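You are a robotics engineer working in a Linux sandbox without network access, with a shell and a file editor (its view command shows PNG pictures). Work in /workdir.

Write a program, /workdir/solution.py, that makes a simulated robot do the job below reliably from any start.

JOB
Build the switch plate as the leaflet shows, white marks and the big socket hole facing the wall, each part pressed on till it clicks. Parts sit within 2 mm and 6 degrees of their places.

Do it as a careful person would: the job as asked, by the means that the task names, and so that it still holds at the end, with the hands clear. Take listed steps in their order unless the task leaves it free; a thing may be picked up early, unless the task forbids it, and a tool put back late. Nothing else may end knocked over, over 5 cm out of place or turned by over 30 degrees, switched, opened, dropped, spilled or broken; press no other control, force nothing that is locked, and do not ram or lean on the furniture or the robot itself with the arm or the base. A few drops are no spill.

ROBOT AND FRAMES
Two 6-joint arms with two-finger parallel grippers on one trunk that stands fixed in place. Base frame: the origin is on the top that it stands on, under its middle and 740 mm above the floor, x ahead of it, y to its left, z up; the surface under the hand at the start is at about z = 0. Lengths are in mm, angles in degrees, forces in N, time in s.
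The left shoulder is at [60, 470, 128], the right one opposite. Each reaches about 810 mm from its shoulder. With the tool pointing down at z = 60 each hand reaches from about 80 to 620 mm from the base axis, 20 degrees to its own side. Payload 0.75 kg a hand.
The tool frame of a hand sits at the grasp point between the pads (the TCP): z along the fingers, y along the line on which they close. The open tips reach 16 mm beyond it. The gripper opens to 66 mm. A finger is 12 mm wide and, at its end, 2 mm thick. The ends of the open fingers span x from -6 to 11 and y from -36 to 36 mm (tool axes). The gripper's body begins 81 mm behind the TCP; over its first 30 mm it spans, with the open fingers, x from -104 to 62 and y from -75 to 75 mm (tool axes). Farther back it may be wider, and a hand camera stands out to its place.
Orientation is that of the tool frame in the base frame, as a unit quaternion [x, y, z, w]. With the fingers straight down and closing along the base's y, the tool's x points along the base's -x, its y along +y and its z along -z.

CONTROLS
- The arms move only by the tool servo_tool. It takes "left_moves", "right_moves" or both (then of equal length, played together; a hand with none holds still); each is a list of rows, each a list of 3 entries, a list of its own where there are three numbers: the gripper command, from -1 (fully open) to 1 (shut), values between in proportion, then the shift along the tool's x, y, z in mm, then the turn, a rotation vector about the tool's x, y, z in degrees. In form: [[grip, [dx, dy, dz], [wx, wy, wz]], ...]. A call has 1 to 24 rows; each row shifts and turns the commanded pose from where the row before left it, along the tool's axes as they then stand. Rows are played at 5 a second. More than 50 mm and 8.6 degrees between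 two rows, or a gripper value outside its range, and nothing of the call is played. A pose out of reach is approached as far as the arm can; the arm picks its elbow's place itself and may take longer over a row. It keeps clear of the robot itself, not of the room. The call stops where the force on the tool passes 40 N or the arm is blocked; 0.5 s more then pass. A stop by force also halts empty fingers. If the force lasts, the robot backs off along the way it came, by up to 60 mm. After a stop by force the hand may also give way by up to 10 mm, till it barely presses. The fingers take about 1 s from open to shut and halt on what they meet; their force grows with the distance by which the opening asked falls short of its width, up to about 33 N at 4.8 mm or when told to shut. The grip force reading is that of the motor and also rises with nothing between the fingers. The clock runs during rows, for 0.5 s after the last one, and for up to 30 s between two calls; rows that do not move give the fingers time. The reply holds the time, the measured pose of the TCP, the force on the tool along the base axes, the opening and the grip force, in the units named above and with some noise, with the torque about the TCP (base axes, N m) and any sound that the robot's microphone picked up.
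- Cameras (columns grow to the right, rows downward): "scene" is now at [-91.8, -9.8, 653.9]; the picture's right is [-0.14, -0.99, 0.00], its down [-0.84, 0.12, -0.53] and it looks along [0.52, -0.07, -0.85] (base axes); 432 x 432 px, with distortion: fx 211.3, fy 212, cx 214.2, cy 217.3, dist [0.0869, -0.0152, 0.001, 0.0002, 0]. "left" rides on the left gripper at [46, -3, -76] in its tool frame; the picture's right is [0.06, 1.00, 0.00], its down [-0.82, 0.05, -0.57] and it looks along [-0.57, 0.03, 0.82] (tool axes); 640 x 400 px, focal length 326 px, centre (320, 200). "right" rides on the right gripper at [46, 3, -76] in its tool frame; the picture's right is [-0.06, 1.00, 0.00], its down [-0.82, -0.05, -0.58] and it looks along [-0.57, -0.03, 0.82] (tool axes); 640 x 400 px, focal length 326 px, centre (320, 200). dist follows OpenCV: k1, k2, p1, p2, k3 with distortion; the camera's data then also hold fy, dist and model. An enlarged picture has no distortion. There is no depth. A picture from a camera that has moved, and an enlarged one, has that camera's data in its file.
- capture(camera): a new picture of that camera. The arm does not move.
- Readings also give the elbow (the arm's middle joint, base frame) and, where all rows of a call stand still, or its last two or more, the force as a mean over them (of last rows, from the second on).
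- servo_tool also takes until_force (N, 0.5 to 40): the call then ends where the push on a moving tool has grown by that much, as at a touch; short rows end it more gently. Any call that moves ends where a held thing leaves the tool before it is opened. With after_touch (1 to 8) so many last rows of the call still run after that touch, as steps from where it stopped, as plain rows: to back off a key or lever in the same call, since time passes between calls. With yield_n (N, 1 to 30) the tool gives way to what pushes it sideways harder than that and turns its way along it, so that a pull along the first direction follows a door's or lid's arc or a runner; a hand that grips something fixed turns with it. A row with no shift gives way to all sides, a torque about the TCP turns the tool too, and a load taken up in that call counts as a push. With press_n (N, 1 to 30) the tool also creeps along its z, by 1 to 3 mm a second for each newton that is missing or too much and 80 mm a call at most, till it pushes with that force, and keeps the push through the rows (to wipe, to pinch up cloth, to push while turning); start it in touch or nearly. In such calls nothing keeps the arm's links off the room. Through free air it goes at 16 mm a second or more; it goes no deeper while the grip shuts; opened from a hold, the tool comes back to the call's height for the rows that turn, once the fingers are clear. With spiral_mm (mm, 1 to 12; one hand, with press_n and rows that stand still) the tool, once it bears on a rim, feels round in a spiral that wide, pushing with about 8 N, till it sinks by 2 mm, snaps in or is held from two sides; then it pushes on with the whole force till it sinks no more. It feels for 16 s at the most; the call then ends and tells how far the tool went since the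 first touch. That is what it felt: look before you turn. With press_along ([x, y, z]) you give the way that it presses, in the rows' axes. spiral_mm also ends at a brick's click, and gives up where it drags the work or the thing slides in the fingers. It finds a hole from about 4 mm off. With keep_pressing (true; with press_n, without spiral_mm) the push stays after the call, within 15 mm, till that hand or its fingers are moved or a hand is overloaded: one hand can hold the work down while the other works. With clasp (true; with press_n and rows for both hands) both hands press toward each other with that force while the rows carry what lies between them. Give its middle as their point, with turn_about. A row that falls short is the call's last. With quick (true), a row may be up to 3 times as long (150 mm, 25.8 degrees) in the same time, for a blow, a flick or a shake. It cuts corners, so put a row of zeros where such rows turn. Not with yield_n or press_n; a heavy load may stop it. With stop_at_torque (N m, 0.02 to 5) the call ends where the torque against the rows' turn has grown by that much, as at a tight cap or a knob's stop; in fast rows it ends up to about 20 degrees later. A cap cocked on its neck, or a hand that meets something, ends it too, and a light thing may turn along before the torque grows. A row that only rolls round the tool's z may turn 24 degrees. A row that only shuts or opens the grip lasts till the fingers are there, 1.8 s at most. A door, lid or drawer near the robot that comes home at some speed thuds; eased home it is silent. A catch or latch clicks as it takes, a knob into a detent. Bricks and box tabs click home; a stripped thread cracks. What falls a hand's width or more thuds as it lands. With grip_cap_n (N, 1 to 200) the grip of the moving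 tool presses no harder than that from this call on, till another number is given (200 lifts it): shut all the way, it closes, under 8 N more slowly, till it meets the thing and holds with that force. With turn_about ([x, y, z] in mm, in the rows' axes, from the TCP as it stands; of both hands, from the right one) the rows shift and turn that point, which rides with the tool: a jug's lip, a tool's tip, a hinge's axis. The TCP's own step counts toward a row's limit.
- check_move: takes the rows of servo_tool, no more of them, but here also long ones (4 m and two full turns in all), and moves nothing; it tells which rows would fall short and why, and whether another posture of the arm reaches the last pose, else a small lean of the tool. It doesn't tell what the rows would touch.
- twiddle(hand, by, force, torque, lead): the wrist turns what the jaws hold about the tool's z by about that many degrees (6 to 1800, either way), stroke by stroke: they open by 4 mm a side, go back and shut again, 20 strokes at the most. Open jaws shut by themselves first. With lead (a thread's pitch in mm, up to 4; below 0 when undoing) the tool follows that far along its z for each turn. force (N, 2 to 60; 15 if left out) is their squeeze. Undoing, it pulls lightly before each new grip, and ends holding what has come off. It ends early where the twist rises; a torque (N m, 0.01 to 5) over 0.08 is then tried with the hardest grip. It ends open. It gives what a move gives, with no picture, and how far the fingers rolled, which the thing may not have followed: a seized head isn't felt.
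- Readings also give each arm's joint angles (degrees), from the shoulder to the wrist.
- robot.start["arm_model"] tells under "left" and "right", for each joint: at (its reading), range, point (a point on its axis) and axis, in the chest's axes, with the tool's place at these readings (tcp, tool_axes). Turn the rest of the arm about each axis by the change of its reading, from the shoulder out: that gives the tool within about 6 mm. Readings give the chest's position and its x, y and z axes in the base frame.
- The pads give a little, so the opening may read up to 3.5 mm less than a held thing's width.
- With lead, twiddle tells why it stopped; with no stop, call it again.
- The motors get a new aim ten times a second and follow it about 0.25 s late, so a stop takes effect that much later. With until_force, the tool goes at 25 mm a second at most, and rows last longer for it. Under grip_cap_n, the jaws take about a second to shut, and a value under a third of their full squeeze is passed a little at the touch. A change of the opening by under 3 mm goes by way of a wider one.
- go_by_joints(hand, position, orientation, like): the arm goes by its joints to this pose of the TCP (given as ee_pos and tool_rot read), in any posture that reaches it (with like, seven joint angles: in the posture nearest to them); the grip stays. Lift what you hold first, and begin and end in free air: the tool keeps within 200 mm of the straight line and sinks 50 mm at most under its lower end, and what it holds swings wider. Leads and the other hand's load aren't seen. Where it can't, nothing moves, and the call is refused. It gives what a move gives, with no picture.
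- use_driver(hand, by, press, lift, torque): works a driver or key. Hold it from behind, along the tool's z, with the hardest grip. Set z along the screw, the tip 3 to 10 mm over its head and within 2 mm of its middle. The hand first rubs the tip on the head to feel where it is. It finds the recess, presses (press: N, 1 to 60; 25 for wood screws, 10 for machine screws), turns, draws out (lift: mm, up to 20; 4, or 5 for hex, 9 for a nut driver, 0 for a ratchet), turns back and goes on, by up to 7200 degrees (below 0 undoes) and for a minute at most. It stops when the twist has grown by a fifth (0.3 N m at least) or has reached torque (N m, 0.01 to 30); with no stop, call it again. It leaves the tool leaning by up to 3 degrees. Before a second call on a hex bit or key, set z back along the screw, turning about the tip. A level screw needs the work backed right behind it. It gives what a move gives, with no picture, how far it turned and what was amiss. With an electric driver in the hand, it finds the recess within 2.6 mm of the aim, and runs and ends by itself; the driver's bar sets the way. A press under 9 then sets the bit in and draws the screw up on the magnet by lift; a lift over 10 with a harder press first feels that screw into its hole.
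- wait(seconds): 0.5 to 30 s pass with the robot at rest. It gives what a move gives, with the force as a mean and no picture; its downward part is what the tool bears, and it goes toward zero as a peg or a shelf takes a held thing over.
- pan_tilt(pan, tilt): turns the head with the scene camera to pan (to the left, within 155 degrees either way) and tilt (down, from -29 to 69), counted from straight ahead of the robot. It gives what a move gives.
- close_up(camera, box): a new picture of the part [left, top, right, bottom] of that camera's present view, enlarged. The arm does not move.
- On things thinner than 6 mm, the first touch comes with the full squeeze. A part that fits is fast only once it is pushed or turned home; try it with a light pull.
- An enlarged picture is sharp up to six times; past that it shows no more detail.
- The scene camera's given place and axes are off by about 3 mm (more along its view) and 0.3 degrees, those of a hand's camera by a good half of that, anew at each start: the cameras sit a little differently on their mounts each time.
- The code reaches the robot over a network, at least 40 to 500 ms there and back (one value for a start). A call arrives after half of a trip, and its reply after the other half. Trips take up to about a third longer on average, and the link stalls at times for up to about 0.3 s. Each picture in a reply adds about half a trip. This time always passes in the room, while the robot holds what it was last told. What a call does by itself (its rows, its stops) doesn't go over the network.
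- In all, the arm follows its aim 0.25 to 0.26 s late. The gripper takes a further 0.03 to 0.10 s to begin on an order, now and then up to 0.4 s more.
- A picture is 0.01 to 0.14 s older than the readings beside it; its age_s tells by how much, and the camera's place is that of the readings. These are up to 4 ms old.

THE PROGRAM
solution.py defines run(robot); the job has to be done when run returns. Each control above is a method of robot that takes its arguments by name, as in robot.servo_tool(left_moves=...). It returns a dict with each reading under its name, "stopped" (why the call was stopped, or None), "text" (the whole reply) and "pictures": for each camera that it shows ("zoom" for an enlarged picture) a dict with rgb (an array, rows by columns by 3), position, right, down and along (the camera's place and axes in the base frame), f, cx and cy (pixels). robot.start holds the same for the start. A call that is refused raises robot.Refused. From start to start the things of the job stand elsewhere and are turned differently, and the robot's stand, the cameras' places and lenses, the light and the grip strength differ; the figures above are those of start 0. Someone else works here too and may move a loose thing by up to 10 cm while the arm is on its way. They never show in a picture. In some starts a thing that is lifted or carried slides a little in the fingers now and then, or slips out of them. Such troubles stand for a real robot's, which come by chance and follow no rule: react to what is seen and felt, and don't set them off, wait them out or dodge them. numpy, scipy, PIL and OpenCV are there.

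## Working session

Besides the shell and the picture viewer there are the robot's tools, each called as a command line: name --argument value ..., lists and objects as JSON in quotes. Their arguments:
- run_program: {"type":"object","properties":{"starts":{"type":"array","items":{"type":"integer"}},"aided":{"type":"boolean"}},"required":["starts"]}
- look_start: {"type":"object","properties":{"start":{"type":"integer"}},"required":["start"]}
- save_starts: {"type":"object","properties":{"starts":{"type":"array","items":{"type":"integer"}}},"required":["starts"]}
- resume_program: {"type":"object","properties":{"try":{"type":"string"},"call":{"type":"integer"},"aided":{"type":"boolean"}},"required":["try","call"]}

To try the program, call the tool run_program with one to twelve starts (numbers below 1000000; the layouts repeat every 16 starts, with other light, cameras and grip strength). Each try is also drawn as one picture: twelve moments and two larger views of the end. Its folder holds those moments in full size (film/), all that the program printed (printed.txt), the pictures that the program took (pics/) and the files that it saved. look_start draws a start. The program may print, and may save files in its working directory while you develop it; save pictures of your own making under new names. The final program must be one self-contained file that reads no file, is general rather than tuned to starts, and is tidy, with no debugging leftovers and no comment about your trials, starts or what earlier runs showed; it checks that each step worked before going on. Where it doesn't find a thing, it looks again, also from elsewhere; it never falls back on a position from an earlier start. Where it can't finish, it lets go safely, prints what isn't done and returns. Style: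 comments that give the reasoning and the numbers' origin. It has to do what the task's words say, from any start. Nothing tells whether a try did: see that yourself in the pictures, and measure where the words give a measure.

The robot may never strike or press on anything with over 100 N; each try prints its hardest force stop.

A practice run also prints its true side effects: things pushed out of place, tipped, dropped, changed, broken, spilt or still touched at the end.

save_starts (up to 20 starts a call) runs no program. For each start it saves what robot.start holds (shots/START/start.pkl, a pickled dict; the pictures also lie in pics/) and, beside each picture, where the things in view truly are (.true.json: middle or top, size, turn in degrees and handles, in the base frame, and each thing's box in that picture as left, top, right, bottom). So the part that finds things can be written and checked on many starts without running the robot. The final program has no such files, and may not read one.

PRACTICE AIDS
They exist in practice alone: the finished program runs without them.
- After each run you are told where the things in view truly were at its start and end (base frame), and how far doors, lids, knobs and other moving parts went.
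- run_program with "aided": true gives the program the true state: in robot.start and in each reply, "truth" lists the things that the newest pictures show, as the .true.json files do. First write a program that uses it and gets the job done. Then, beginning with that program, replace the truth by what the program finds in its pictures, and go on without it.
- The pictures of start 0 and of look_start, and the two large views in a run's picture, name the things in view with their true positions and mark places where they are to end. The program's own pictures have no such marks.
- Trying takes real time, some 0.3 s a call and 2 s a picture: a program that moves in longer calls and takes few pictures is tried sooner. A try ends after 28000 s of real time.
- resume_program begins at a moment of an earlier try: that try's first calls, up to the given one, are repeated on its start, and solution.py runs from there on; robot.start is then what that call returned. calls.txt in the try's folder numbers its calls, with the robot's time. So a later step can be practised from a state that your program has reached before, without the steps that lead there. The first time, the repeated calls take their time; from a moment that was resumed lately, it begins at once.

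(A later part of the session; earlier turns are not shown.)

```bash
cd /workdir && cat src/45_scene.py src/50_moves.py src/55_grips.py
```

```text
# ---------------------------------------------------------------- the table, from the head

ON_TABLE = (9, 9, 0.01, 0.01, 0.01, 9)   # spread of a fit in which a thing stays level
FREE = (15, 15, 15, 10, 10, 10)          # and of one in which it doesn't


class Scene:
    """What the scene camera finds on the table: good to some 5 mm, the hand cameras do the rest."""

    # Pan and tilt of the head: the whole table, then to either side for a second look.
    GAZES = ((-10, 55), (-40, 55), (25, 55), (-10, 68))

    def __init__(self, robot):
        self.robot = robot
        self.gaze = self.view = self.frame = None
        self.loose, self.built, self.strange = [], [], []
        self.fixtures = list(ROBOT_BULK)

    def look(self, gaze):
        if gaze != self.gaze:
            self.robot.pan_tilt(pan=gaze[0], tilt=gaze[1])
            self.robot.wait(seconds=0.5)
        self.gaze, self.zooms = gaze, []
        self.view = View(self.robot.capture(camera="scene")["pictures"]["scene"])

    def zoom(self, points):
        for view in self.zooms:
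            if view.f > 5 * self.view.f and view.inside(view.project(points)).all():
                return view
        self.zooms.append(self.view.close_up(self.robot, "scene", points))
        return self.zooms[-1]

    def boxes(self, without=None):
        things = [thing for thing in self.loose + self.built if thing is not without]
        return self.fixtures + self.strange + [box for thing in things for box in thing.boxes()]

    def solids(self, without=None):
        """What may hide a thing from a camera."""
        things = [thing for thing in self.loose + self.built if thing is not without]
        return [solid for thing in things for solid in thing.shape.solids_at(thing.T, 0.3)]

    def find_fixtures(self):
        for gaze in self.GAZES:
            self.look(gaze)
            self.frame = self.find_frame()
            if self.frame is not None:
                self.fixtures += [Box(*ends, self.frame) for ends in FRAME_BULK]
                self.fixtures += self.find_leaflet() + self.find_bin()
                return
        raise Trouble("the frame is nowhere to be seen")

    def find_frame(self):
        grid = itertools.product(range(120, 560, 80), range(-380, 260, 80), range(-118, -60, 7))
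        ranked = sweep(self.view, frame_shape(coarse=True),
                       [flat_pose(x, y, FRAME_TOP, yaw) for x, y, yaw in grid], 50, 5)
        for _, T, swing in ranked[:4]:
            T = slid(self.view, T, swing)
            view = self.zoom(Box((-116, -65, -33), (116, 36, 0), T).corners(20))
            best = sweep(view, FRAME, [T @ pose(turn=(0, 0, a)) for a in range(-8, 9, 2)], 20, 2)[0]
            T = Fit([view], FRAME, slid(view, *best[1:]), ON_TABLE, (4, 2, 1.5, 1)).T
            if Fit([view], FRAME, T, FREE, (2, 1.5, 1)).share > 0.7:
                return flat_pose(*T[:3, 3], yaw_of(T))
        return None

    def find_leaflet(self):
        shape = leaflet_shape()
        grid = itertools.product(range(420, 780, 60), range(-320, 160, 60), range(-110, -69, 4))
        score, T, swing = sweep(self.view, shape, [flat_pose(x, y, 0, a) for x, y, a in grid], 40, 5)[0]
        T = Fit([self.view], shape, slid(self.view, T, swing), ON_TABLE, (12, 8)).T
        return [Box((-213, -5, -130), (213, 300, 3), T @ LEAFLET_LEAN)] if score > 0.6 else []

    def find_bin(self):
        """The yellow bin stands where the table, and a spot 60 mm above it, both look yellow."""
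        tint = self.view.log[..., 1] - self.view.log[..., 2]
        yellow = (tint - np.median(tint) > 0.45).astype(np.uint8)
        count, labels, stats, _ = cv2.connectedComponentsWithStats(yellow)
        if count < 2:
            return []
        largest = labels == 1 + stats[1:, cv2.CC_STAT_AREA].argmax()
        hull = cv2.convexHull(cv2.findNonZero(largest.astype(np.uint8)))
        yellow = cv2.fillConvexPoly(np.zeros_like(yellow), hull, 1)
        cells = np.dstack(np.meshgrid(range(0, 900, 5), range(-700, 700, 5), 0.0))
        low, high = (self.view.sample(yellow, self.view.project(cells + (0, 0, z))) for z in (0, 60))
        foot = cells[(low > 0) & (high > 0)]
        if len(foot) < 200:
            return []
        # Behind the bin the table is hidden, so its 150 x 235 x 125 mm count from the near corner.
        x = foot[:, 0].min()
        y = min(foot[foot[:, 0] < x + 60, 1], key=abs)
        return [Box((-15, -85, 0), (245, 85, 128), pose((x, y + 70 * np.sign(y), 0)))]

    def dark_pixels(self, boxes):
        """The pixels much darker than the table around them, except those of the boxes."""
        wood = cv2.morphologyEx(self.view.rgb, cv2.MORPH_CLOSE, np.ones((25, 25), np.uint8))
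        # Red and green are what the rockers' colours lack and the wooden things don't.
        ratio = ((self.view.rgb + 5.0) / (cv2.medianBlur(wood, 21) + 5.0))[..., :2].min(axis=2)
        pixels = np.argwhere(ratio < 0.58)[:, ::-1]
        x, y, _ = self.view.on_level(pixels, 15).T
        return self.outside(pixels[(x > -70) & (x < 800) & (np.abs(y) < 680)], boxes, 6)

    def outside(self, pixels, boxes, margin):
        solids = [box.solid(margin) for box in boxes]
        return pixels[~hidden(self.view.T[:3, 3], self.view.on_level(pixels, 0), solids)]

    def unchanged(self, earlier, points):
        """Whether the picture around the points is still as in an earlier view."""
        if gap(earlier.T, self.view.T)[1] > 0.05:
            return False
        pixels = self.view.project(points)
        (left, top), (right, bottom) = np.clip(
            [pixels.min(axis=0) - 2, pixels.max(axis=0) + 3], 0, None).astype(int)
        change = cv2.blur(self.view.log - earlier.log, (3, 3))
        change = change[top:bottom, left:right] - np.median(change, axis=(0, 1))
        return change.size > 0 and np.abs(change).max() < 0.15

    def survey(self, arms, gaze=GAZES[0], afresh=False):
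        """Brings the list of loose parts up to date; only what has changed is looked at closely."""
        earlier = self.view
        self.look(gaze)
        self.loose = [t for t in self.loose if not afresh and self.unchanged(earlier, t.outline())]
        self.strange = [b for b in self.strange if not afresh and self.unchanged(earlier, b.corners())]
        pixels = self.dark_pixels(self.boxes() + [box for arm in arms for box in arm.boxes(25)])
        if not any(thing.form == "cover" for thing in self.loose + self.built):
            self.loose += self.find_cover(pixels)
        for _ in range(16):
            pixels = self.outside(pixels, self.boxes(), 8)
            dense = np.zeros(self.view.rgb.shape[:2], np.float32)
            dense[pixels[:, 1], pixels[:, 0]] = 1
            _, peak, _, pixel = cv2.minMaxLoc(cv2.GaussianBlur(dense, (0, 0), self.view.f / 70))
            if peak < 0.2:
                break
            spot = self.view.on_level(pixel, 18)
            thing = recognise(self.zoom(corners(spot - 45, spot + 45)), spot, self.solids())
            if thing:
                self.loose.append(thing)
                pixels = pixels[np.linalg.norm(pixels - pixel, axis=1) > 2]
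            else:
                self.strange.append(Box(spot - (28, 28, 18), spot + (28, 28, 24)))

    def free_spots(self, thing):
        """Places between the arms where the table is bare: x, y and the room around them."""
        spots = np.array(list(itertools.product(range(110, 400, 25), range(-200, 151, 25), [10.0])))
        room = np.min([box.distance(spots) for box in self.boxes(thing)], axis=0)
        radius = np.linalg.norm(thing.outline(T=np.eye(4))[:, :2], axis=1).max()
        stretch = np.hypot(spots[:, 0] - 60, np.abs(spots[:, 1]) + 470)
        order = np.argsort(np.maximum(stretch, 530) - np.minimum(room, radius + 60))
        return [(*spots[k, :2], room[k]) for k in order if room[k] > radius + 15][:12]

    def find_cover(self, pixels):
        mask = np.zeros(self.view.rgb.shape[:2], np.uint8)
        mask[pixels[:, 1], pixels[:, 0]] = 1
        count, labels = cv2.connectedComponents(cv2.dilate(mask, np.ones((3, 3), np.uint8)))
        shape, behind = SHAPES["cover"], [Box(*FRAME_BULK[0], self.frame).solid(1)]
        for label in range(1, count):
            spots = self.view.on_level(pixels[labels[pixels[:, 1], pixels[:, 0]] == label], 18)
            (x, y), sides, _ = cv2.minAreaRect(spots[:, :2].astype(np.float32))
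            if max(sides) < 150:
                continue
            poses = [flat_pose(x, y, 10, yaw) for yaw in range(0, 180, 4)]
            T = slid(self.view, *sweep(self.view, shape, poses, 60, 5, behind)[0][1:])
            view = self.zoom(Thing("cover", T).outline(20))
            poses = [T @ pose(turn=turn) for turn in
                     itertools.product(range(-16, 17, 8), range(-8, 9, 4), range(-8, 9, 2))]
            fits = [Fit([view], shape, slid(view, *found[1:]), (9, 9, 5, 6, 4, 4), (5, 3, 2, 1.2), behind)
                    for found in sweep(view, shape, poses, 20, 2.5, behind)[:4]]
            best = max(fits, key=lambda fit: fit.share)
            if best.share > 0.55:
                return [Thing("cover", best.T)]
        return []


def recognise(view, spot, blockers, forms=("socket", "switch", "regulator", "knob"), reach=25):
    """The part that stands near the spot, or None."""
    fits = {}
    for form in forms:
        shape = SHAPES[form]
        poses = [flat_pose(*spot[:2], 0, yaw) for yaw in range(0, 360, 30 if form == "knob" else 9)]
        for _, T, swing in sweep(view, shape, poses, reach, 1.6, blockers)[:2]:
            T = slid(view, T, swing)
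            for reaches in ((3, 2), (2,)):
                T = Fit([view], shape, face_mark(view, shape, T), ON_TABLE, reaches, blockers).T
            fits[Fit([view], shape, face_mark(view, shape, T), ON_TABLE, (1.5, 1), blockers)] = form
    best = max(fits, key=lambda fit: fit.share, default=None)
    if DEBUG is not None: DEBUG.append((spot, [(f[:3], round(k.share, 2)) for k, f in fits.items()]))
    if best is None or best.share < 0.62:
        return None
    colour = rocker_colour(view, best.T) + " " if fits[best] == "switch" else ""
    return Thing(colour + fits[best], best.T)


def rocker_colour(view, T):
    """The colour of a switch; its white mark tells the colour of the light."""
    rocker, mark = (view.sample(view.log, view.project(apply(T, points))).mean(axis=0)
                    for points in (corners((-5, -14, 36.5), (5, 5, 36.5)), SHAPES["switch"].white))
    red, green, blue = rocker - mark
    return "red" if red - green > 0.3 else "blue" if blue - red > 0.3 else "black"


# ---------------------------------------------------------------- getting about

def leaning(at, yaw, tilt):
    """A pose whose z points down, but for a tilt toward the direction yaw."""
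    return pose(at, (0, 0, yaw)) @ pose(turn=(0, 180 - tilt, 0))


# A hand's camera sees past its fingers along this line, 19 degrees off the tool's z.
SIGHT = pose((46, 0, -76), (0, -19, 0))
ROOM = 20.0   # clearance on the way: the hand trails its aim and rests up to a centimetre off it


class Mover:
    """Takes the hands from place to place around everything that the scene holds."""

    def __init__(self, robot):
        self.robot = Listener(robot)
        self.scene = Scene(self.robot)
        self.left, self.right = self.arms = Arm(self.robot, "left"), Arm(self.robot, "right")

    def obstacles(self, arm, without=None):
        other = self.left if arm is self.right else self.right
        return self.scene.boxes(without) + other.boxes(15)

    @staticmethod
    def parking(arm, aside=False):
        """Ahead of its own shoulder a hand hides little from the scene camera; aside, other things."""
        inward = -130 * aside * np.sign(arm.chain.shoulder[1])
        return arm.joints_for(leaning(arm.chain.shoulder + (240, inward, 122), 0, 0))

    def park(self, aside=False):
        """Parks both hands, the one farther out first."""
        goals = {arm: self.parking(arm, aside) for arm in self.arms}
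        for arm in sorted(goals, key=lambda arm: -abs(arm.q[0])):
            if np.abs(arm.q - goals[arm]).max() > 6:
                self.travel(arm, arm.tool(goals[arm]))

    def travel(self, arm, T):
        """Goes by the joints, which passes no singular posture; over or around what's in the way."""
        goal, boxes = arm.joints_for(T), self.obstacles(arm)
        load = [arm.load.outline(T=arm.held)] if arm.load else []

        def room(path):
            return min(arm.clearance(q, boxes, arm.width, load) for q in path)

        def above(q, height):
            """The posture that much higher, drawn toward the shoulder if it has to be."""
            high = raised(arm.tool(q), height)
            inward = unit((arm.chain.shoulder - high[:3, 3]) * (1, 1, 0))
            postures = (arm.joints_for(pose(inward * k) @ high) for k in range(0, 200, 20))
            return next(filter(arm.allows, postures), q)

        needed = min(ROOM, room([arm.q, goal]) - 2)
        ways = [[]] + [[above(arm.q, height), *middle, above(goal, height)]
                       for middle in ([], [self.parking(arm)]) for height in (30, 70, 140)]
        for way in ways:
            path = self.steps(arm, [arm.q, *way, goal])
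            if room(path) >= needed:
                arm.follow(path)
                arm.anchor()
                return
        raise Trouble(f"the {arm.side} arm has no clear way")

    @staticmethod
    def steps(arm, postures):
        """Postures for the rows, at up to 180 mm/s and 35 degrees/s, easing in and out."""
        lengths = [0.0]
        for a, b in zip(postures, postures[1:]):
            tools = [arm.tool(q) for q in np.linspace(a, b, 9)]
            rows = 8 * max(max(np.divide(gap(*pair), (36, 7))) for pair in zip(tools, tools[1:]))
            lengths.append(lengths[-1] + rows + 1e-6)
        count = int(lengths[-1]) + 4
        speed = np.minimum(np.minimum(np.arange(count), np.arange(count)[::-1]) + 0.5, 3)
        along = np.cumsum(speed) / speed.sum() * lengths[-1]
        return np.column_stack([np.interp(along, lengths, joint) for joint in np.transpose(postures)])

    def lookouts(self, arm, target, distances, room):
        """Tool poses that the arm can take, with the target in its camera's free sight."""
        boxes = self.obstacles(arm)
        for distance, lean, yaw, spin in itertools.product(
                distances, (19, 35, 50), range(-180, 180, 20), (0, -30, 30)):
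            T = leaning(target, yaw, lean) @ pose((0, 0, -distance), (0, 0, spin)) @ inv(SIGHT)
            q = arm.joints_for(T)
            if arm.allows(q) and abs(q[3]) < 70 and arm.clearance(q, boxes, OPEN) > room:
                yield T

    def calibrate(self, arm):
        """Looks at the frame from five unlike postures, to learn how the arm's readings are off."""
        frame = self.scene.frame
        poses = []
        for distance in (260, 320, 390, 470):
            if len(poses) < 25:
                poses += self.lookouts(arm, frame[:3, 3], [distance], 50)
        postures = np.array([arm.joints_for(T) for T in poses]).reshape(-1, 6) * (2, 1, 1, 1, 1, 0.25)
        appeal = -np.linalg.norm(postures - postures.mean(axis=0), axis=1)
        sightings, views, visited = [], [], []
        for _ in range(min(9, len(poses))):
            visited.append(appeal.argmax())
            appeal = np.linalg.norm(postures[:, None] - postures[visited], axis=2).min(axis=1)
            self.travel(arm, poses[visited[-1]])
            views.append(arm.look())
            blockers = arm.fingers(3) + (self.scene.solids() if sightings else [])
            away = unit(frame[:3, 3] - views[-1].T[:3, 3])
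            guesses = [pose(away * far) @ frame @ pose(turn=(0, 0, yaw))
                       for far in (-20, -10, 0, 10, 20) for yaw in range(-9, 10, 3)]
            for _, T, swing in sweep(views[-1], FRAME, guesses, 75, 2.5, blockers)[:1]:
                T = Fit(views[-1:], FRAME, swing @ T, FREE, (5, 3, 2), blockers).T
                arm.read(self.robot.wait(seconds=0.5))
                view = arm.look(Box((-116, -62, -33), (116, 36, 0), T).corners(5))
                fit = Fit([view], FRAME, T, FREE, (3, 2, 1, 0.6), blockers)
                keep("cal", view, ("frame", fit.T), blockers=blockers); trace("cal", arm.side, arm.q, fit.share, show(inv(frame) @ fit.T))
                if fit.share > 0.6:
                    sightings.append((arm.q, inv(view.T) @ fit.T))
                    arm.fit_offsets(sightings, frame)
            if len(sightings) == 5:
                break
        if len(sightings) < 3:
            raise Trouble(f"the {arm.side} hand's camera doesn't find the frame")
        arm.fit_mount(views)
        arm.fit_offsets(sightings, frame)
        arm.calibrated = True


# ---------------------------------------------------------------- taking and setting down

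# A way to hold a part: the tool's pose in the part's axes, the width between the fingers, how
# awkward it is, and whether the part can be built in with it.
Grip = collections.namedtuple("Grip", "T width cost final")


def grips_for(form):
    def grip(at, yaw, tilt, beyond, *rest):
        """The fingertips end 'beyond' mm past the point."""
        return Grip(leaning(at, yaw, tilt) @ pose((0, 0, beyond) - TIP), *rest)

    grips = []
    for tilt in (0, 10, 20):
        corner = 5 * np.tan(np.radians(tilt))   # how much lower a tilted fingertip's corner is
        for yaw in (180, 0):
            cost = tilt + 15 * (yaw == 0)
            if form == "cover":
                # By a long rim, and not deep: the inner finger has to stay above the rockers.
                grips += [grip((7, y, 9), yaw, tilt, 6.5 - corner / 2, 19, cost, True) for y in (-32.5, 32.5)]
            elif form == "knob":
                grips += [grip((0, 0, 10), yaw, tilt, 5 - corner, 26, cost, True)]
            else:
                # By the head's ends, which stay free in the frame, down to 2 mm over its lower edge.
                grips += [grip((0, 0, 30), yaw, tilt, 16, 44, cost, True)]
    for tilt in (0, 15, 30, 45, -15, -30, -45):
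        cost = abs(tilt) + 10 * (tilt < 0)
        if form == "cover":
            grips += [grip((x, y, 9), yaw, tilt, 5, 19, cost + abs(x), False)
                      for x in (0, -25, 25) for y in (-32.5, 32.5) for yaw in (0, 180)]
        elif form == "knob":
            grips += [grip((0, 0, 10), yaw, tilt, 4, 26, cost, False) for yaw in range(0, 360, 30)]
        else:
            narrow = 21.5 if form == "switch" else 44
            grips += [grip((0, 0, 30), yaw, tilt, 16, narrow if yaw % 180 else 44, cost, False)
                      for yaw in range(0, 360, 90)]
    return sorted(grips, key=lambda grip: grip.cost)


LIFT = 70.0     # a part is carried this high: 24 mm over the frame and over the other parts
NEAR = pose((0, 0, -22))   # from here the open fingers go straight in


class Handler(Mover):
    """Picks parts up and sets them down."""

    def spare(self, arm, thing, T, grip, margin=2.0):
        """How much wider than the part the fingers may be to take it at T; None if it can't be taken."""
        # Heights are seen to some 3 mm only, and nothing stands lower than the table.
        tool = raised(T, max(0, -thing.outline(T=T)[:, 2].min())) @ grip.T
        postures = [arm.joints_for(P) for P in (tool, tool @ NEAR, raised(tool, LIFT))]
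        if all(map(arm.allows, postures)):
            boxes = self.obstacles(arm, thing)
            for spare in (18, 8):
                if all(arm.clearance(q, boxes, grip.width + spare) > margin for q in postures):
                    return spare
        return None

    def sight(self, arm, thing, reach):
        """Finds a loose thing with the hand's camera, within reach of where it is thought to be."""
        view = arm.look(thing.outline(reach))
        blockers = arm.fingers() + self.scene.solids(thing) + FRAME.solids_at(self.scene.frame)
        guesses = [thing.T @ pose(turn=(0, 0, yaw)) for yaw in range(-9, 10, 3)]
        for _, T, swing in sweep(view, thing.shape, guesses, reach, 1.5, blockers)[:1]:
            T = Fit([view], thing.shape, slid(view, T, swing), (6, 6, 3, 3, 3, 5), (4, 2), blockers).T
            if thing.shape.white is not None:
                T = face_mark(view, thing.shape, T)
            fit = Fit([view], thing.shape, T, (3, 3, 3, 3, 3, 5), (1.5, 1, 0.6), blockers)
            keep("sight", view, (thing.form, fit.T), blockers=blockers); trace("sight", thing.name, fit.share, change_between(thing.T, fit.T), show(fit.T)[:3], tilt_of(fit.T))
            if fit.share > 0.5:
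                thing.T = fit.T
                return
        raise Trouble(f"the {thing.name} isn't where it was")

    def check_hold(self, arm):
        """Measures how the part sits in the fingers, where it may slide at any time."""
        thing, T = arm.load, arm.T @ arm.held
        view = arm.look(thing.outline(8, T))
        blockers = arm.fingers() + self.scene.solids() + FRAME.solids_at(self.scene.frame)
        fit = None
        # Between the pads it can slide along the tool's x and z, and swivel about its y.
        for x, swivel, z in itertools.product((0, -5, 5), (0, -8, 8, -18, 18), (0, 4, 8)):
            guess = arm.T @ pose(TIP + (x, 0, z - 8), (0, swivel, 0)) @ pose((0, 0, 8) - TIP) @ arm.held
            other = Fit([view], thing.shape, guess, (3, 3, 3, 4, 4, 4), (3, 2, 1, 0.5), blockers)
            if fit is None or other.share > fit.share + 0.05:
                fit = other
            if fit.share > 0.9:
                break
        keep("hold", view, (thing.form, fit.T), blockers=blockers); trace("hold", thing.form, fit.share, arm.width, show(inv(T) @ fit.T), "tip", apply(inv(fit.T) @ arm.T, TIP))
        if fit.share < 0.4:
            raise Trouble(f"the {thing.name} has slipped")
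        arm.held = inv(arm.T) @ fit.T

    def pick(self, arm, thing, grip):
        boxes = self.obstacles(arm)
        facing = pose(thing.middle(), turn_of(thing.T @ grip.T))
        for distance in (170, 200, 230, 260):
            lookout = facing @ pose(-apply(SIGHT, (0, 0, distance)))
            if arm.clearance(arm.joints_for(lookout), boxes, OPEN) > ROOM + 5:
                break
        if not arm.allows(arm.joints_for(lookout)):
            lookout = raised(thing.T @ grip.T, LIFT)
        arm.opening = OPEN
        self.travel(arm, lookout)
        self.sight(arm, thing, 20)
        spare = self.spare(arm, thing, thing.T, grip) or self.spare(arm, thing, thing.T, grip, -1)
        if spare is None:
            raise Trouble(f"the {thing.name} can't be taken that way")
        arm.opening = grip.width + spare
        arm.line(thing.T @ grip.T @ NEAR)
        arm.settle(thing.T @ grip.T @ NEAR, 2.0)
        self.sight(arm, thing, 8)
        arm.line(raised(thing.T @ grip.T, 2), 5)
        arm.settle(thing.T @ grip.T, 0.7, 8)
        trace("at grip", show(inv(thing.T @ grip.T) @ arm.T))
        arm.set_fingers(0)
        trace("shut", arm.width, show(inv(thing.T @ grip.T) @ arm.T), arm.reply[arm.side + "_finger_force"])
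        if not -5 < arm.width - grip.width < 2:
            raise Trouble(f"the fingers missed the {thing.name}")
        self.scene.loose.remove(thing)
        arm.load, arm.held = thing, inv(grip.T)
        arm.line(raised(arm.T, LIFT), 12)
        self.check_hold(arm)

    def set_down(self, arm, T):
        thing = arm.load
        self.travel(arm, raised(T @ inv(arm.held), LIFT))
        arm.line(raised(T @ inv(arm.held), 15))
        self.check_hold(arm)
        tool = T @ inv(arm.held)
        arm.line(raised(tool, 3), 4)
        arm.settle(raised(tool, 2), 1.5)
        # Aimed 3 mm too low, the soft arm stands the part on the table with a few newtons.
        arm.line(raised(tool, -3), 1, free=False)
        trace("down", show(inv(T) @ arm.T @ arm.held))
        self.let_go(arm, 12)
        thing.T = T
        self.scene.loose.append(thing)

    def let_go(self, arm, spare, lift=LIFT):
        arm.set_fingers(min(arm.width + spare, OPEN))
        arm.load = None
        arm.line(raised(arm.T, 20), 6)
        arm.line(raised(arm.T, lift - 20))

    def plan_relay(self, thing, finals):
        """An arm, a grip and a place on the table from which a final grip can take the thing."""
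        picks = [(arm, grip) for grip in grips_for(thing.form) for arm in self.arms
                 if not grip.final and self.spare(arm, thing, thing.T, grip)]
        plans = []
        for (x, y, room), yaw in itertools.product(self.scene.free_spots(thing), range(0, 360, 20)):
            T = flat_pose(x, y, 0, yaw)
            onward, final = min(((self.strain(self.right, T, grip), grip) for grip in finals), key=lambda pair: pair[0])
            if onward < np.inf:
                plans += [(self.strain(arm, T, grip) + onward - min(room, 90), arm, grip, T, final)
                          for arm, grip in picks[:4]]
        for cost, arm, grip, T, final in sorted(plans, key=lambda plan: plan[0])[:200]:
            if cost < np.inf and self.spare(arm, thing, T, grip) and self.spare(self.right, thing, T, final):
                return arm, grip, T
        raise Trouble(f"no hand can get at the {thing.name}")

    def resting_place(self, arm):
        """Where the part in the hand can stand on the table."""
        grip = Grip(inv(arm.held), arm.width, 0, False)
        for (x, y, _), yaw in itertools.product(self.scene.free_spots(arm.load), range(0, 360, 20)):
            if self.spare(arm, arm.load, flat_pose(x, y, 0, yaw), grip, -1):
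                return flat_pose(x, y, 0, yaw)
        raise Trouble(f"there is no room to set the {arm.load.name} down")

    @staticmethod
    def strain(arm, T, grip):
        """How awkward it is to hold a part over T: near full stretch, or with the wrist wound up."""
        q = arm.joints_for(raised(T @ grip.T, LIFT))
        if not arm.allows(q):
            return np.inf
        return grip.cost + max(0, 50 - q[2]) + 0.5 * max(0, abs(q[5]) - 110) + 0.05 * abs(q[5])
```

```bash
cd /workdir && sh tools/s.sh 019; grep -n "PRESSED\|DONE\|TROUBLE\|heard\|TWIST" runs/019_start9/trace.txt | head -60; cat tools/s.sh tools/t.sh tools/b.sh tools/sub.py
```

```text
## 019_start10
[46] == relay socket left 25 [160.  50.   0.   0.   0. -40.]
[75] == relay socket left 25 [160.  50.   0.   0.   0. -40.]
[257] == relay blue switch left 0 [ 160.    0.    0.   -0.   -0. -100.]
[425]   >> servo_tool stopped in row 4 (right hand): the force on the tool passed its limit at 40 N (the readings are from after the stop); the commanded pose is now the 
[425] TROUBLE the right arm was stopped: stopped in row 4 (right hand): the force on the tool passed its limit at 40 N (the readings are from after the stop); the command
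[426]   >> wait None ['stops so far: 1, the hardest at 40 N']
[427]   >> wait None ['stops so far: 1, the hardest at 40 N']
[428]   >> servo_tool None ['stops so far: 1, the hardest at 40 N']
[429]   >> servo_tool None ['stops so far: 1, the hardest at 40 N']
[430]   >> servo_tool None ['stops so far: 1, the hardest at 40 N']
[431]   >> servo_tool None ['stops so far: 1, the hardest at 40 N']
[432]   >> go_by_joints None ['stops so far: 1, the hardest at 40 N']
[435]   >> servo_tool None ['stops so far: 1, the hardest at 40 N']
[436]   >> go_by_joints None ['stops so far: 1, the hardest at 40 N']
[437]   >> servo_tool None ['stops so far: 1, the hardest at 40 N']
[438]   >> go_by_joints None ['stops so far: 1, the hardest at 40 N']
[445]   >> servo_tool None ['stops so far: 1, the hardest at 40 N']
[446]   >> go_by_joints None ['stops so far: 1, the hardest at 40 N']
[447]   >> servo_tool None ['stops so far: 1, the hardest at 40 N']
[448]   >> go_by_joints None ['stops so far: 1, the hardest at 40 N']
[449]   >> pan_tilt None ['stops so far: 1, the hardest at 40 N']
[450]   >> wait None ['stops so far: 1, the hardest at 40 N']
[458]   >> servo_tool None ['stops so far: 1, the hardest at 40 N']
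[459]   >> go_by_joints None ['stops so far: 1, the hardest at 40 N']
[460]   >> servo_tool None ['stops so far: 1, the hardest at 40 N']
[461]   >> go_by_joints None ['stops so far: 1, the hardest at 40 N']
[462]   >> pan_tilt None ['stops so far: 1, the hardest at 40 N']
[463]   >> wait None ['stops so far: 1, the hardest at 40 N']
[470]   >> servo_tool None ['stops so far: 1, the hardest at 40 N']
[471]   >> go_by_joints None ['stops so far: 1, the hardest at 40 N']
[472]   >> servo_tool None ['stops so far: 1, the hardest at 40 N']
[473]   >> go_by_joints None ['stops so far: 1, the hardest at 40 N']
[474]   >> pan_tilt None ['stops so far: 1, the hardest at 40 N']
[475]   >> wait None ['stops so far: 1, the hardest at 40 N']
[482] TROUBLE the blue switch is nowhere to be seen
[483]   >> wait None ['stops so far: 1, the hardest at 40 N']
[484]   >> wait None ['stops so far: 1, the hardest at 40 N']
[485]   >> pan_tilt None ['stops so far: 1, the hardest at 40 N']
[486]   >> wait None ['stops so far: 1, the hardest at 40 N']
[494]   >> servo_tool None ['stops so far: 1, the hardest at 40 N']
[495]   >> go_by_joints None ['stops so far: 1, the hardest at 40 N']
[496]   >> servo_tool None ['stops so far: 1, the hardest at 40 N']
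[497]   >> go_by_joints None ['stops so far: 1, the hardest at 40 N']
[504]   >> servo_tool None ['stops so far: 1, the hardest at 40 N']
[505]   >> go_by_joints None ['stops so far: 1, the hardest at 40 N']
[506]   >> servo_tool None ['stops so far: 1, the hardest at 40 N']
[507]   >> go_by_joints None ['stops so far: 1, the hardest at 40 N']
[508]   >> pan_tilt None ['stops so far: 1, the hardest at 40 N']
[509]   >> wait None ['stops so far: 1, the hardest at 40 N']
[517]   >> servo_tool None ['stops so far: 1, the hardest at 40 N']
[518]   >> go_by_joints None ['stops so far: 1, the hardest at 40 N']
[519]   >> servo_tool None ['stops so far: 1, the hardest at 40 N']
[520]   >> go_by_joints None ['stops so far: 1, the hardest at 40 N']
[521]   >> pan_tilt None ['stops so far: 1, the hardest at 40 N']
[522]   >> wait None ['stops so far: 1, the hardest at 40 N']
[529]   >> servo_tool None ['stops so far: 1, the hardest at 40 N']
[530]   >> go_by_joints None ['stops so far: 1, the hardest at 40 N']
[531]   >> servo_tool None ['stops so far: 1, the hardest at 40 N']
[532]   >> go_by_joints None ['stops so far: 1, the hardest at 40 N']
[533]   >> pan_tilt None ['stops so far: 1, the hardest at 40 N']
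[534]   >> wait None ['stops so far: 1, the hardest at 40 N']
[541] TROUBLE the blue switch is nowhere to be seen
[542]   >> wait None ['stops so far: 1, the hardest at 40 N']
[543]   >> wait None ['stops so far: 1, the hardest at 40 N']
[544]   >> pan_tilt None ['stops so far: 1, the hardest at 40 N']
[545]   >> wait None ['stops so far: 1, the hardest at 40 N']
[553]   >> servo_tool None ['stops so far: 1, the hardest at 40 N']
[554]   >> go_by_joints None ['stops so far: 1, the hardest at 40 N']
[555]   >> servo_tool None ['stops so far: 1, the hardest at 40 N']
[556]   >> go_by_joints None ['stops so far: 1, the hardest at 40 N']
[563]   >> servo_tool None ['stops so far: 1, the hardest at 40 N']
[564]   >> go_by_joints None ['stops so far: 1, the hardest at 40 N']
[565]   >> servo_tool None ['stops so far: 1, the hardest at 40 N']
[566]   >> go_by_joints None ['stops so far: 1, the hardest at 40 N']
[567]   >> pan_tilt None ['stops so far: 1, the hardest at 40 N']
[568]   >> wait None ['stops so far: 1, the hardest at 40 N']
[576]   >> servo_tool None ['stops so far: 1, the hardest at 40 N']
[577]   >> go_by_joints None ['stops so far: 1, the hardest at 40 N']
[578]   >> servo_tool None ['stops so far: 1, the hardest at 40 N']
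[579]   >> go_by_joints None ['stops so far: 1, the hardest at 40 N']
[580]   >> pan_tilt None ['stops so far: 1, the hardest at 40 N']
[581]   >> wait None ['stops so far: 1, the hardest at 40 N']
[588]   >> servo_tool None ['stops so far: 1, the hardest at 40 N']
[589]   >> go_by_joints None ['stops so far: 1, the hardest at 40 N']
[590]   >> servo_tool None ['stops so far: 1, the hardest at 40 N']
[591]   >> go_by_joints None ['stops so far: 1, the hardest at 40 N']
[592]   >> pan_tilt None ['stops so far: 1, the hardest at 40 N']
[593]   >> wait None ['stops so far: 1, the hardest at 40 N']
[600] TROUBLE the blue switch is nowhere to be seen
[601]   >> wait None ['stops so far: 1, the hardest at 40 N']
[602]   >> wait None ['stops so far: 1, the hardest at 40 N']
[603]   >> pan_tilt None ['stops so far: 1, the hardest at 40 N']
[604]   >> wait None ['stops so far: 1, the hardest at 40 N']
[612]   >> servo_tool None ['stops so far: 1, the hardest at 40 N']
[613]   >> go_by_joints None ['stops so far: 1, the hardest at 40 N']
[614]   >> servo_tool None ['stops so far: 1, the hardest at 40 N']
[615]   >> go_by_joints None ['stops so far: 1, the hardest at 40 N']
[622]   >> servo_tool None ['stops so far: 1, the hardest at 40 N']
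[623]   >> go_by_joints None ['stops so far: 1, the hardest at 40 N']
[624]   >> servo_tool None ['stops so far: 1, the hardest at 40 N']
[625]   >> go_by_joints None ['stops so far: 1, the hardest at 40 N']
[626]   >> pan_tilt None ['stops so far: 1, the hardest at 40 N']
[627]   >> wait None ['stops so far: 1, the hardest at 40 N']
[635]   >> servo_tool None ['stops so far: 1, the hardest at 40 N']
[636]   >> go_by_joints None ['stops so far: 1, the hardest at 40 N']
[637]   >> servo_tool None ['stops so far: 1, the hardest at 40 N']
[638]   >> go_by_joints None ['stops so far: 1, the hardest at 40 N']
[639]   >> pan_tilt None ['stops so far: 1, the hardest at 40 N']
[640]   >> wait None ['stops so far: 1, the hardest at 40 N']
[647]   >> servo_tool None ['stops so far: 1, the hardest at 40 N']
[648]   >> go_by_joints None ['stops so far: 1, the hardest at 40 N']
[649]   >> servo_tool None ['stops so far: 1, the hardest at 40 N']
[650]   >> go_by_joints None ['stops so far: 1, the hardest at 40 N']
[651]   >> pan_tilt None ['stops so far: 1, the hardest at 40 N']
[652]   >> wait None ['stops so far: 1, the hardest at 40 N']
[659] TROUBLE the blue switch is nowhere to be seen
[660]   >> wait None ['stops so far: 1, the hardest at 40 N']
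[661]   >> wait None ['stops so far: 1, the hardest at 40 N']
## 019_start11
[47] == relay socket left 0 [ 135.  -50.    0.   -0.   -0. -100.]
[75] == relay socket left 0 [135. -50.   0.   0.   0. -80.]
[109] TROUBLE the socket isn't where it was
[313] TROUBLE the red switch doesn't go home
[374] TROUBLE the red switch is nowhere to be seen
[439] TROUBLE the red switch is nowhere to be seen
[504] TROUBLE the red switch is nowhere to be seen
[569] TROUBLE the red switch is nowhere to be seen
## 019_start12
[46] == relay socket left 0 [ 110.  150.    0.   -0.   -0. -100.]
[76] == relay socket left 0 [ 110.  150.    0.   -0.   -0. -100.]
[262] == relay blue switch left 0 [110. 100.   0.   0.   0. -80.]
[456] TROUBLE the black switch isn't where it was
[537] == relay black switch left 0 [ 110.  -75.    0.   -0.   -0. -100.]
[647] == relay knob left 0 [110.  75.   0.   0.   0. 180.]
## 019_start9
[524] CAUGHT black switch (0, 0)
[645] TROUBLE the black switch doesn't go home
[685] TROUBLE the black switch is nowhere to be seen
[729] TROUBLE the black switch is nowhere to be seen
[773] TROUBLE the black switch is nowhere to be seen
[817] TROUBLE the black switch is nowhere to be seen
74:[117]   >> servo_tool None ['heard: snap']
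76:[117] PRESSED socket -1.05 9 3.7 1
79:[121] DONE socket True [ 0.78 -0.22  0.39  0.02  0.04 -0.13]
146:[199]   >> servo_tool None ['heard: snap']
148:[199] PRESSED red switch -0.45 15 11.5 1
151:[203] DONE red switch True [ 0.7  -0.2   1.62  0.29 -0.46 -0.14]
226:[289]   >> servo_tool None ['heard: snap']
228:[289] PRESSED blue switch -1.48 18 16.4 1
231:[293] DONE blue switch True [-0.52  0.05  0.06  0.83 -0.3   0.19]
314:[387]   >> servo_tool None ['heard: snap']
316:[387] PRESSED regulator -1.09 12 16.5 1
319:[391] DONE regulator True [-0.57 -0.11  0.15  0.41  1.21 -0.43]
382:[466]   >> servo_tool None ['heard: snap']
384:[466] PRESSED black switch -1.18 21 16.6 1
387:[470] DONE black switch True [ 0.75 -0.44  1.4   0.4  -0.34 -0.23]
519:[608] PRESSED black switch 18.81 30 29.86 0
550:[643] PRESSED black switch 19.91 33 31.22 0
551:[645] TROUBLE the black switch doesn't go home
557:[685] TROUBLE the black switch is nowhere to be seen
563:[729] TROUBLE the black switch is nowhere to be seen
569:[773] TROUBLE the black switch is nowhere to be seen
575:[817] TROUBLE the black switch is nowhere to be seen
# summary of runs: s.sh 018
for d in /workdir/runs/$1*; do echo "## $(basename $d)"; grep -E "TROUBLE|CAUGHT|== relay|DONE.*False|>>" $d/trace.txt | grep -v "None \['heard: snap'\]" | cut -c1-${2:-170}; done
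# t.sh RUN from to [exclude-regex]
awk -v a=$2 -v b=$3 -F'[][]' '$2+0>=a && $2+0<=b' /workdir/runs/$1/trace.txt | grep -vE "${4:-zzzz}" | cut -c1-200
cd /workdir && cat src/[0-9]*.py > solution.py && python3 -c "
import ast,sys;ast.parse(open('solution.py').read())" && (python3 -m pyflakes solution.py 2>/dev/null | head) ; wc -l solution.py
def sub(f,a,b):
    import glob
    f=glob.glob(f'/workdir/src/{f}*')[0]
    s=open(f).read(); assert s.count(a)==1,(f,s.count(a),a); open(f,'w').write(s.replace(a,b))
def between(f,a,b,new):
    import glob
    f=glob.glob(f'/workdir/src/{f}*')[0]
    s=open(f).read(); i=s.index(a); j=s.index(b,i) if b else len(s); open(f,'w').write(s[:i]+new+s[j:])
```

```bash
cd /workdir && sed -i 's/| grep -v "None \\\[.heard: snap.\\\]"/& | grep -v "None ..stops so far[^,]*, the hardest at [0-9]* N..$" | head -25/' tools/s.sh && cat tools/s.sh; sh tools/t.sh 019_start9 178 203 "settle"; echo; sh tools/t.sh 019_start9 500 612 "settle"
```

```text
# summary of runs: s.sh 018
for d in /workdir/runs/$1*; do echo "## $(basename $d)"; grep -E "TROUBLE|CAUGHT|== relay|DONE.*False|>>" $d/trace.txt | grep -v "None \['heard: snap'\]" | grep -v "None ..stops so far[^,]*, the hardest at [0-9]* N..$" | head -25 | cut -c1-${2:-170}; done
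[178] hold switch 1.0 43.4 [-0.04  0.38  0.    0.67  0.07 -0.26] tip [-0.05  0.04 14.32]
[178] ENGAGED [ 0.45 -0.21 15.7  -0.38 -1.95 -0.07]
[191]   press 6 18.32 [-0.62 -0.96 18.43 -0.43  0.25 -0.22] [-0.5 -0.6  1.2]
[192]   press 6 18.09 [-0.29 -0.41 18.16 -0.25  0.17 -0.23] [0.9 1.2 3.6]
[193]   press 9 15.01 [-0.21 -0.87 15.12 -0.47  0.26 -0.25] [1.2 1.9 4.3]
[194]   press 9 13.27 [-0.72 -1.4  13.41 -0.59  0.29 -0.2 ] [-0.6  0.6  7.2]
[195]   press 12 8.95 [-0.92 -2.12  9.1  -0.65  0.31 -0.22] [1.5 1.5 7.1]
[196]   press 12 5.69 [-0.89 -1.89  5.81 -0.54  0.26 -0.21] [1.5 2.4 9.7]
[197]   press 12 4.63 [-0.87 -1.85  4.72 -0.43  0.2  -0.22] [ 1.5  1.1 10.2]
[198]   press 15 1.82 [-0.66 -2.19  1.91 -0.54  0.15 -0.18] [ 1.2  1.6 12.4]
[199]   >> servo_tool None ['heard: snap']
[199]   press 15 -0.45 [-0.84 -2.38 -0.39 -0.53  0.07 -0.21] [ 2.2  2.  11.5]
[199] PRESSED red switch -0.45 15 11.5 1
[202] seat 0.95 94 [ 0.79  0.12 -0.55 -0.27  0.16  0.17]
[203] inspect red switch 0.99 [ 0.7  -0.2   1.62  0.29 -0.46 -0.14]
[203] DONE red switch True [ 0.7  -0.2   1.62  0.29 -0.46 -0.14]

[500]   sink [ 0.03 -0.04 33.96 -0.45 -0.66  0.13] 0.74 3.15
[501]   sink [ 0.13 -0.53 32.7  -0.6  -0.85  0.17] 0.7 1.29
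[502]   sink [ 0.48 -0.61 30.72 -0.77 -1.11  0.15] 0.54 1.61
[503]   sink [ 0.04 -0.28 30.44 -0.72 -1.03  0.15] 0.65 1.96
[504]   sink [-0.53  0.19 30.09 -0.61 -0.89  0.14] 0.79 3.1
[505]   sink [-0.5   0.29 27.97 -0.64 -0.93  0.14] 0.73 2.93
[506] hold switch 0.99 43.4 [-0.02  0.1   0.05  0.19 -0.01  0.02] tip [-0.51  0.1  14.94]
[507] seat 1.0 19 [ 1.07  0.3   0.03 -0.13  0.08  0.1 ]
[507] REL [-0.51  0.14 27.52 -0.45 -0.89  0.18]
[507]   sink [-0.51  0.14 27.52 -0.45 -0.89  0.18] 0.4 2.93
[508]   sink [-0.3   0.11 27.31 -0.52 -0.9   0.19] 0.55 1.98
[509]   sink [-0.81 -0.06 26.86 -0.54 -0.68  0.01] 0.74 3.72
[510]   sink [-0.39  0.09 25.   -0.66 -0.91 -0.02] 0.62 2.76
[511]   sink [ 0.47 -0.35 24.27 -0.72 -1.01  0.06] 0.8 3.82
[512]   sink [ 0.48 -0.46 24.06 -0.74 -1.03  0.07] 0.77 3.47
[513]   sink [ 0.48 -0.35 24.06 -0.74 -1.03 -0.04] 0.77 3.97
[514]   sink [ 0.37 -0.35 24.07 -0.73 -1.02 -0.03] 0.76 3.68
[515]   sink [ 0.26 -0.24 24.07 -0.72 -1.   -0.03] 0.75 3.96
[516]   sink [ 0.17 -0.14 23.97 -0.73 -1.02 -0.04] 0.88 6.11
[517]   sink [-0.4   0.11 23.8  -0.64 -0.88 -0.03] 1.04 8.64
[518]   sink [-0.38  0.33 23.7  -0.57 -0.92  0.04] 1.18 10.07
[519]   sink [-0.38  0.47 23.61 -0.49 -0.92  0.01] 1.36 12.24
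[520]   sink [-0.94  0.72 23.34 -0.38 -0.81  0.06] 1.51 12.85
[521]   sink [-1.04  0.96 23.24 -0.29 -0.82  0.13] 1.67 13.64
[522]   sink [-1.39  0.96 22.76 -0.32 -0.72  0.06] 1.78 14.78
[523]   sink [-1.49  0.96 22.66 -0.32 -0.72  0.07] 1.93 15.33
[524]   sink [-1.66  0.74 22.35 -0.33 -0.77  0.14] 2.04 15.33
[524] CAUGHT black switch (0, 0)
[527] hold switch 1.0 43.4 [ 1.97  0.24  0.86  0.63 -4.77 -0.02] tip [-1.3   0.01 14.24]
[528] seat 0.88 21 [ 1.07 -0.02 -0.15 -0.14  0.08  0.07]
[528] REL [ 1.83 -0.08 43.75  0.1  -6.32  0.35]
[529]   sink [-0.23  1.19 42.15 -0.09 -0.28 -0.03] 0.4 -0.3
[530]   sink [-0.49  0.44 41.67 -0.2  -0.16  0.08] 0.41 1.11
[531]   sink [ 0.22 -0.26 41.2  -0.39 -0.39  0.1 ] 0.51 0.31
[532]   sink [ 0.15 -0.25 40.99 -0.32 -0.46  0.02] 0.65 1.71
[533]   sink [-0.52  0.33 40.63 -0.2  -0.31  0.  ] 0.76 2.6
[534]   sink [-0.24  0.07 39.58 -0.33 -0.47  0.01] 0.77 2.12
[535]   sink [ 0.16 -0.09 37.91 -0.46 -0.67 -0.  ] 0.71 2.04
[536]   sink [ 0.28 -0.1  37.71 -0.48 -0.7  -0.01] 0.85 2.42
[537]   sink [-0.12 -0.   36.9  -0.49 -0.7  -0.  ] 0.88 3.9
[538]   sink [ 0.19 -0.17 35.04 -0.64 -0.91 -0.01] 0.78 2.88
[539]   sink [-0.09  0.04 34.13 -0.65 -0.93 -0.02] 0.79 3.59
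[540]   sink [-0.41  0.17 32.74 -0.61 -0.89 -0.02] 0.81 4.18
[541]   sink [ 0.6  -0.39 31.87 -0.68 -1.11  0.04] 0.95 4.34
[542]   sink [ 0.39 -0.55 29.61 -0.79 -1.3   0.1 ] 0.76 2.95
[543]   sink [ 0.08 -0.32 28.63 -0.75 -1.26  0.09] 0.8 3.25
[544] hold switch 0.95 43.4 [-0.04  0.35  0.09  0.6   0.04  0.2 ] tip [-1.28 -0.19 14.16]
[545] seat 0.95 18 [ 1.07  0.11 -0.01 -0.15  0.05  0.09]
[545] REL [ 0.04 -0.11 28.53 -0.15 -1.19  0.28]
[545]   sink [ 0.04 -0.11 28.53 -0.15 -1.19  0.28] 0.4 3.25
[546]   sink [-0.18 -0.55 28.33 -0.32 -1.13 -0.03] 0.54 3.21
[547]   sink [-0.09 -0.47 28.13 -0.4  -1.09  0.04] 0.68 3.61
[548]   sink [-0.32  0.6  27.37 -0.33 -0.98  0.07] 0.72 3.57
[549]   sink [ 0.46 -0.67 25.5  -0.43 -1.18  0.1 ] 0.81 3.88
[550]   sink [ 0.4  -0.41 24.58 -0.56 -1.22  0.16] 0.61 1.17
[551]   sink [ 0.4  -0.31 24.58 -0.55 -1.21  0.15] 0.61 3.08
[552]   sink [ 0.07  0.02 24.5  -0.51 -1.16  0.14] 0.74 5.08
[553]   sink [-0.07  0.29 24.13 -0.41 -1.05  0.11] 0.92 8.2
[554]   sink [-0.07  0.29 24.13 -0.41 -1.05  0.11] 1.09 8.26
[555]   sink [-0.3   0.52 24.05 -0.36 -0.99  0.1 ] 1.25 10.34
[556]   sink [-1.2   0.68 24.11 -0.23 -0.79  0.23] 1.27 11.66
[557]   sink [-1.21  0.67 24.02 -0.28 -0.76  0.25] 1.25 10.61
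[558]   sink [-1.21  0.56 24.01 -0.29 -0.76  0.26] 1.26 11.26
[559]   sink [-1.22  0.55 24.02 -0.32 -0.74  0.21] 1.26 11.22
[560]   sink [-1.23  0.57 23.93 -0.28 -0.71  0.31] 1.44 12.75
[561]   sink [-1.23  0.68 23.93 -0.29 -0.71  0.1 ] 1.61 11.86
[562]   sink [-1.33  0.68 23.62 -0.31 -0.73  0.11] 1.72 13.1
[563]   sink [-1.3   0.77 23.31 -0.33 -0.77  0.1 ] 1.83 13.08
[564]   sink [-2.2   0.4  21.69 -0.5  -0.77  0.15] 1.68 12.7
[565]   sink [-2.98  0.13 20.67 -0.64 -0.8   0.23] 1.6 12.18
[566]   sink [-3.47 -0.12 20.05 -0.74 -0.82  0.23] 1.62 11.01
[567]   sink [-3.41  0.06 19.22 -0.8  -0.93  0.22] 1.61 11.57
[568]   sink [-4.46 -0.04 18.03 -0.85 -0.82  0.19] 1.57 12.03
[569]   sink [-4.74 -0.74 16.71 -1.06 -0.84  0.29] 1.54 11.73
[570]   sink [-4.93 -0.75 16.29 -1.1  -0.87  0.3 ] 1.61 10.78
[571]   sink [-5.21 -0.69 15.48 -1.21 -0.9   0.22] 1.6 11.49
[572] hold switch 0.91 42.5 [  1.48   0.39   2.71   0.06 -12.47   2.24] tip [-0.24 -0.51 11.77]
[572] ENGAGED [ -2.97  -0.24  18.2   -1.14 -13.35   2.59]
[585]   press 6 20.49 [-0.14  0.21 20.54  0.04 -0.13 -0.36] [-0.1  1.4  4.6]
[586]   press 9 20.1 [-0.36 -0.2  20.12  0.04  0.07 -0.35] [-1.1  0.3  6.5]
[587]   press 12 20.08 [-0.36 -0.41 20.12  0.04  0.11 -0.31] [ 2.8  6.2 12.4]
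[588]   press 15 19.19 [-0.59 -0.85 19.27 -0.13  0.22 -0.41] [ 0.2  0.9 12.5]
[589]   press 18 19.02 [-0.57 -1.14 19.08 -0.09  0.18 -0.43] [ 0.9  0.5 18. ]
[590]   press 21 18.91 [-0.47 -1.25 18.98 -0.1   0.18 -0.44] [ 2.5  4.4 24.5]
[591]   press 24 18.81 [-0.48 -1.36 18.86 -0.16  0.13 -0.37] [ 3.4  5.4 27.3]
[592]   press 27 18.84 [-0.57 -1.55 18.88 -0.12  0.1  -0.38] [ 4.4  6.2 30.4]
[593]   press 27 18.85 [-0.56 -1.65 18.88 -0.11  0.09 -0.38] [ 4.66  5.17 30.91]
[594]   press 27 18.86 [-0.66 -1.64 18.89 -0.09  0.08 -0.37] [ 4.25  4.86 30.49]
[595]   press 27 18.86 [-0.65 -1.64 18.89 -0.09  0.08 -0.47] [ 3.94  4.8  30.21]
[596]   press 27 18.88 [-0.64 -1.73 18.9  -0.06  0.05 -0.48] [ 3.82  4.73 29.72]
[597]   press 27 18.87 [-0.75 -1.73 18.9  -0.06  0.06 -0.47] [ 3.98  4.62 29.06]
[598]   press 27 18.87 [-0.75 -1.73 18.9  -0.06  0.06 -0.47] [ 3.74  4.31 28.9 ]
[599]   press 27 18.9 [-0.74 -1.72 18.91 -0.01  0.03 -0.47] [ 3.73  4.1  28.91]
[600]   press 27 18.9 [-0.74 -1.72 18.91 -0.01  0.03 -0.47] [ 3.56  4.06 28.6 ]
[601]   press 27 18.92 [-0.73 -1.71 18.93  0.03 -0.   -0.47] [ 3.51  3.77 28.39]
[602]   press 27 18.92 [-0.73 -1.81 18.92  0.02  0.   -0.48] [ 3.18  3.34 28.04]
[603]   press 27 18.92 [-0.73 -1.81 18.92  0.02  0.   -0.48] [ 3.14  3.25 27.93]
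[604]   press 30 18.92 [-0.73 -1.81 18.92  0.02  0.   -0.48] [ 2.   4.2 30.6]
[605]   press 30 18.82 [-0.74 -1.81 18.82  0.01  0.01 -0.38] [ 2.31  3.85 29.73]
[606]   press 30 18.82 [-0.74 -1.81 18.82  0.01  0.01 -0.38] [ 2.22  3.75 29.6 ]
[607]   press 30 18.81 [-0.74 -1.92 18.82  0.    0.01 -0.38] [ 2.05  3.39 29.92]
[608]   press 30 18.81 [-0.74 -1.92 18.82  0.    0.01 -0.38] [ 2.19  3.41 29.86]
[608] PRESSED black switch 18.81 30 29.86 0
```

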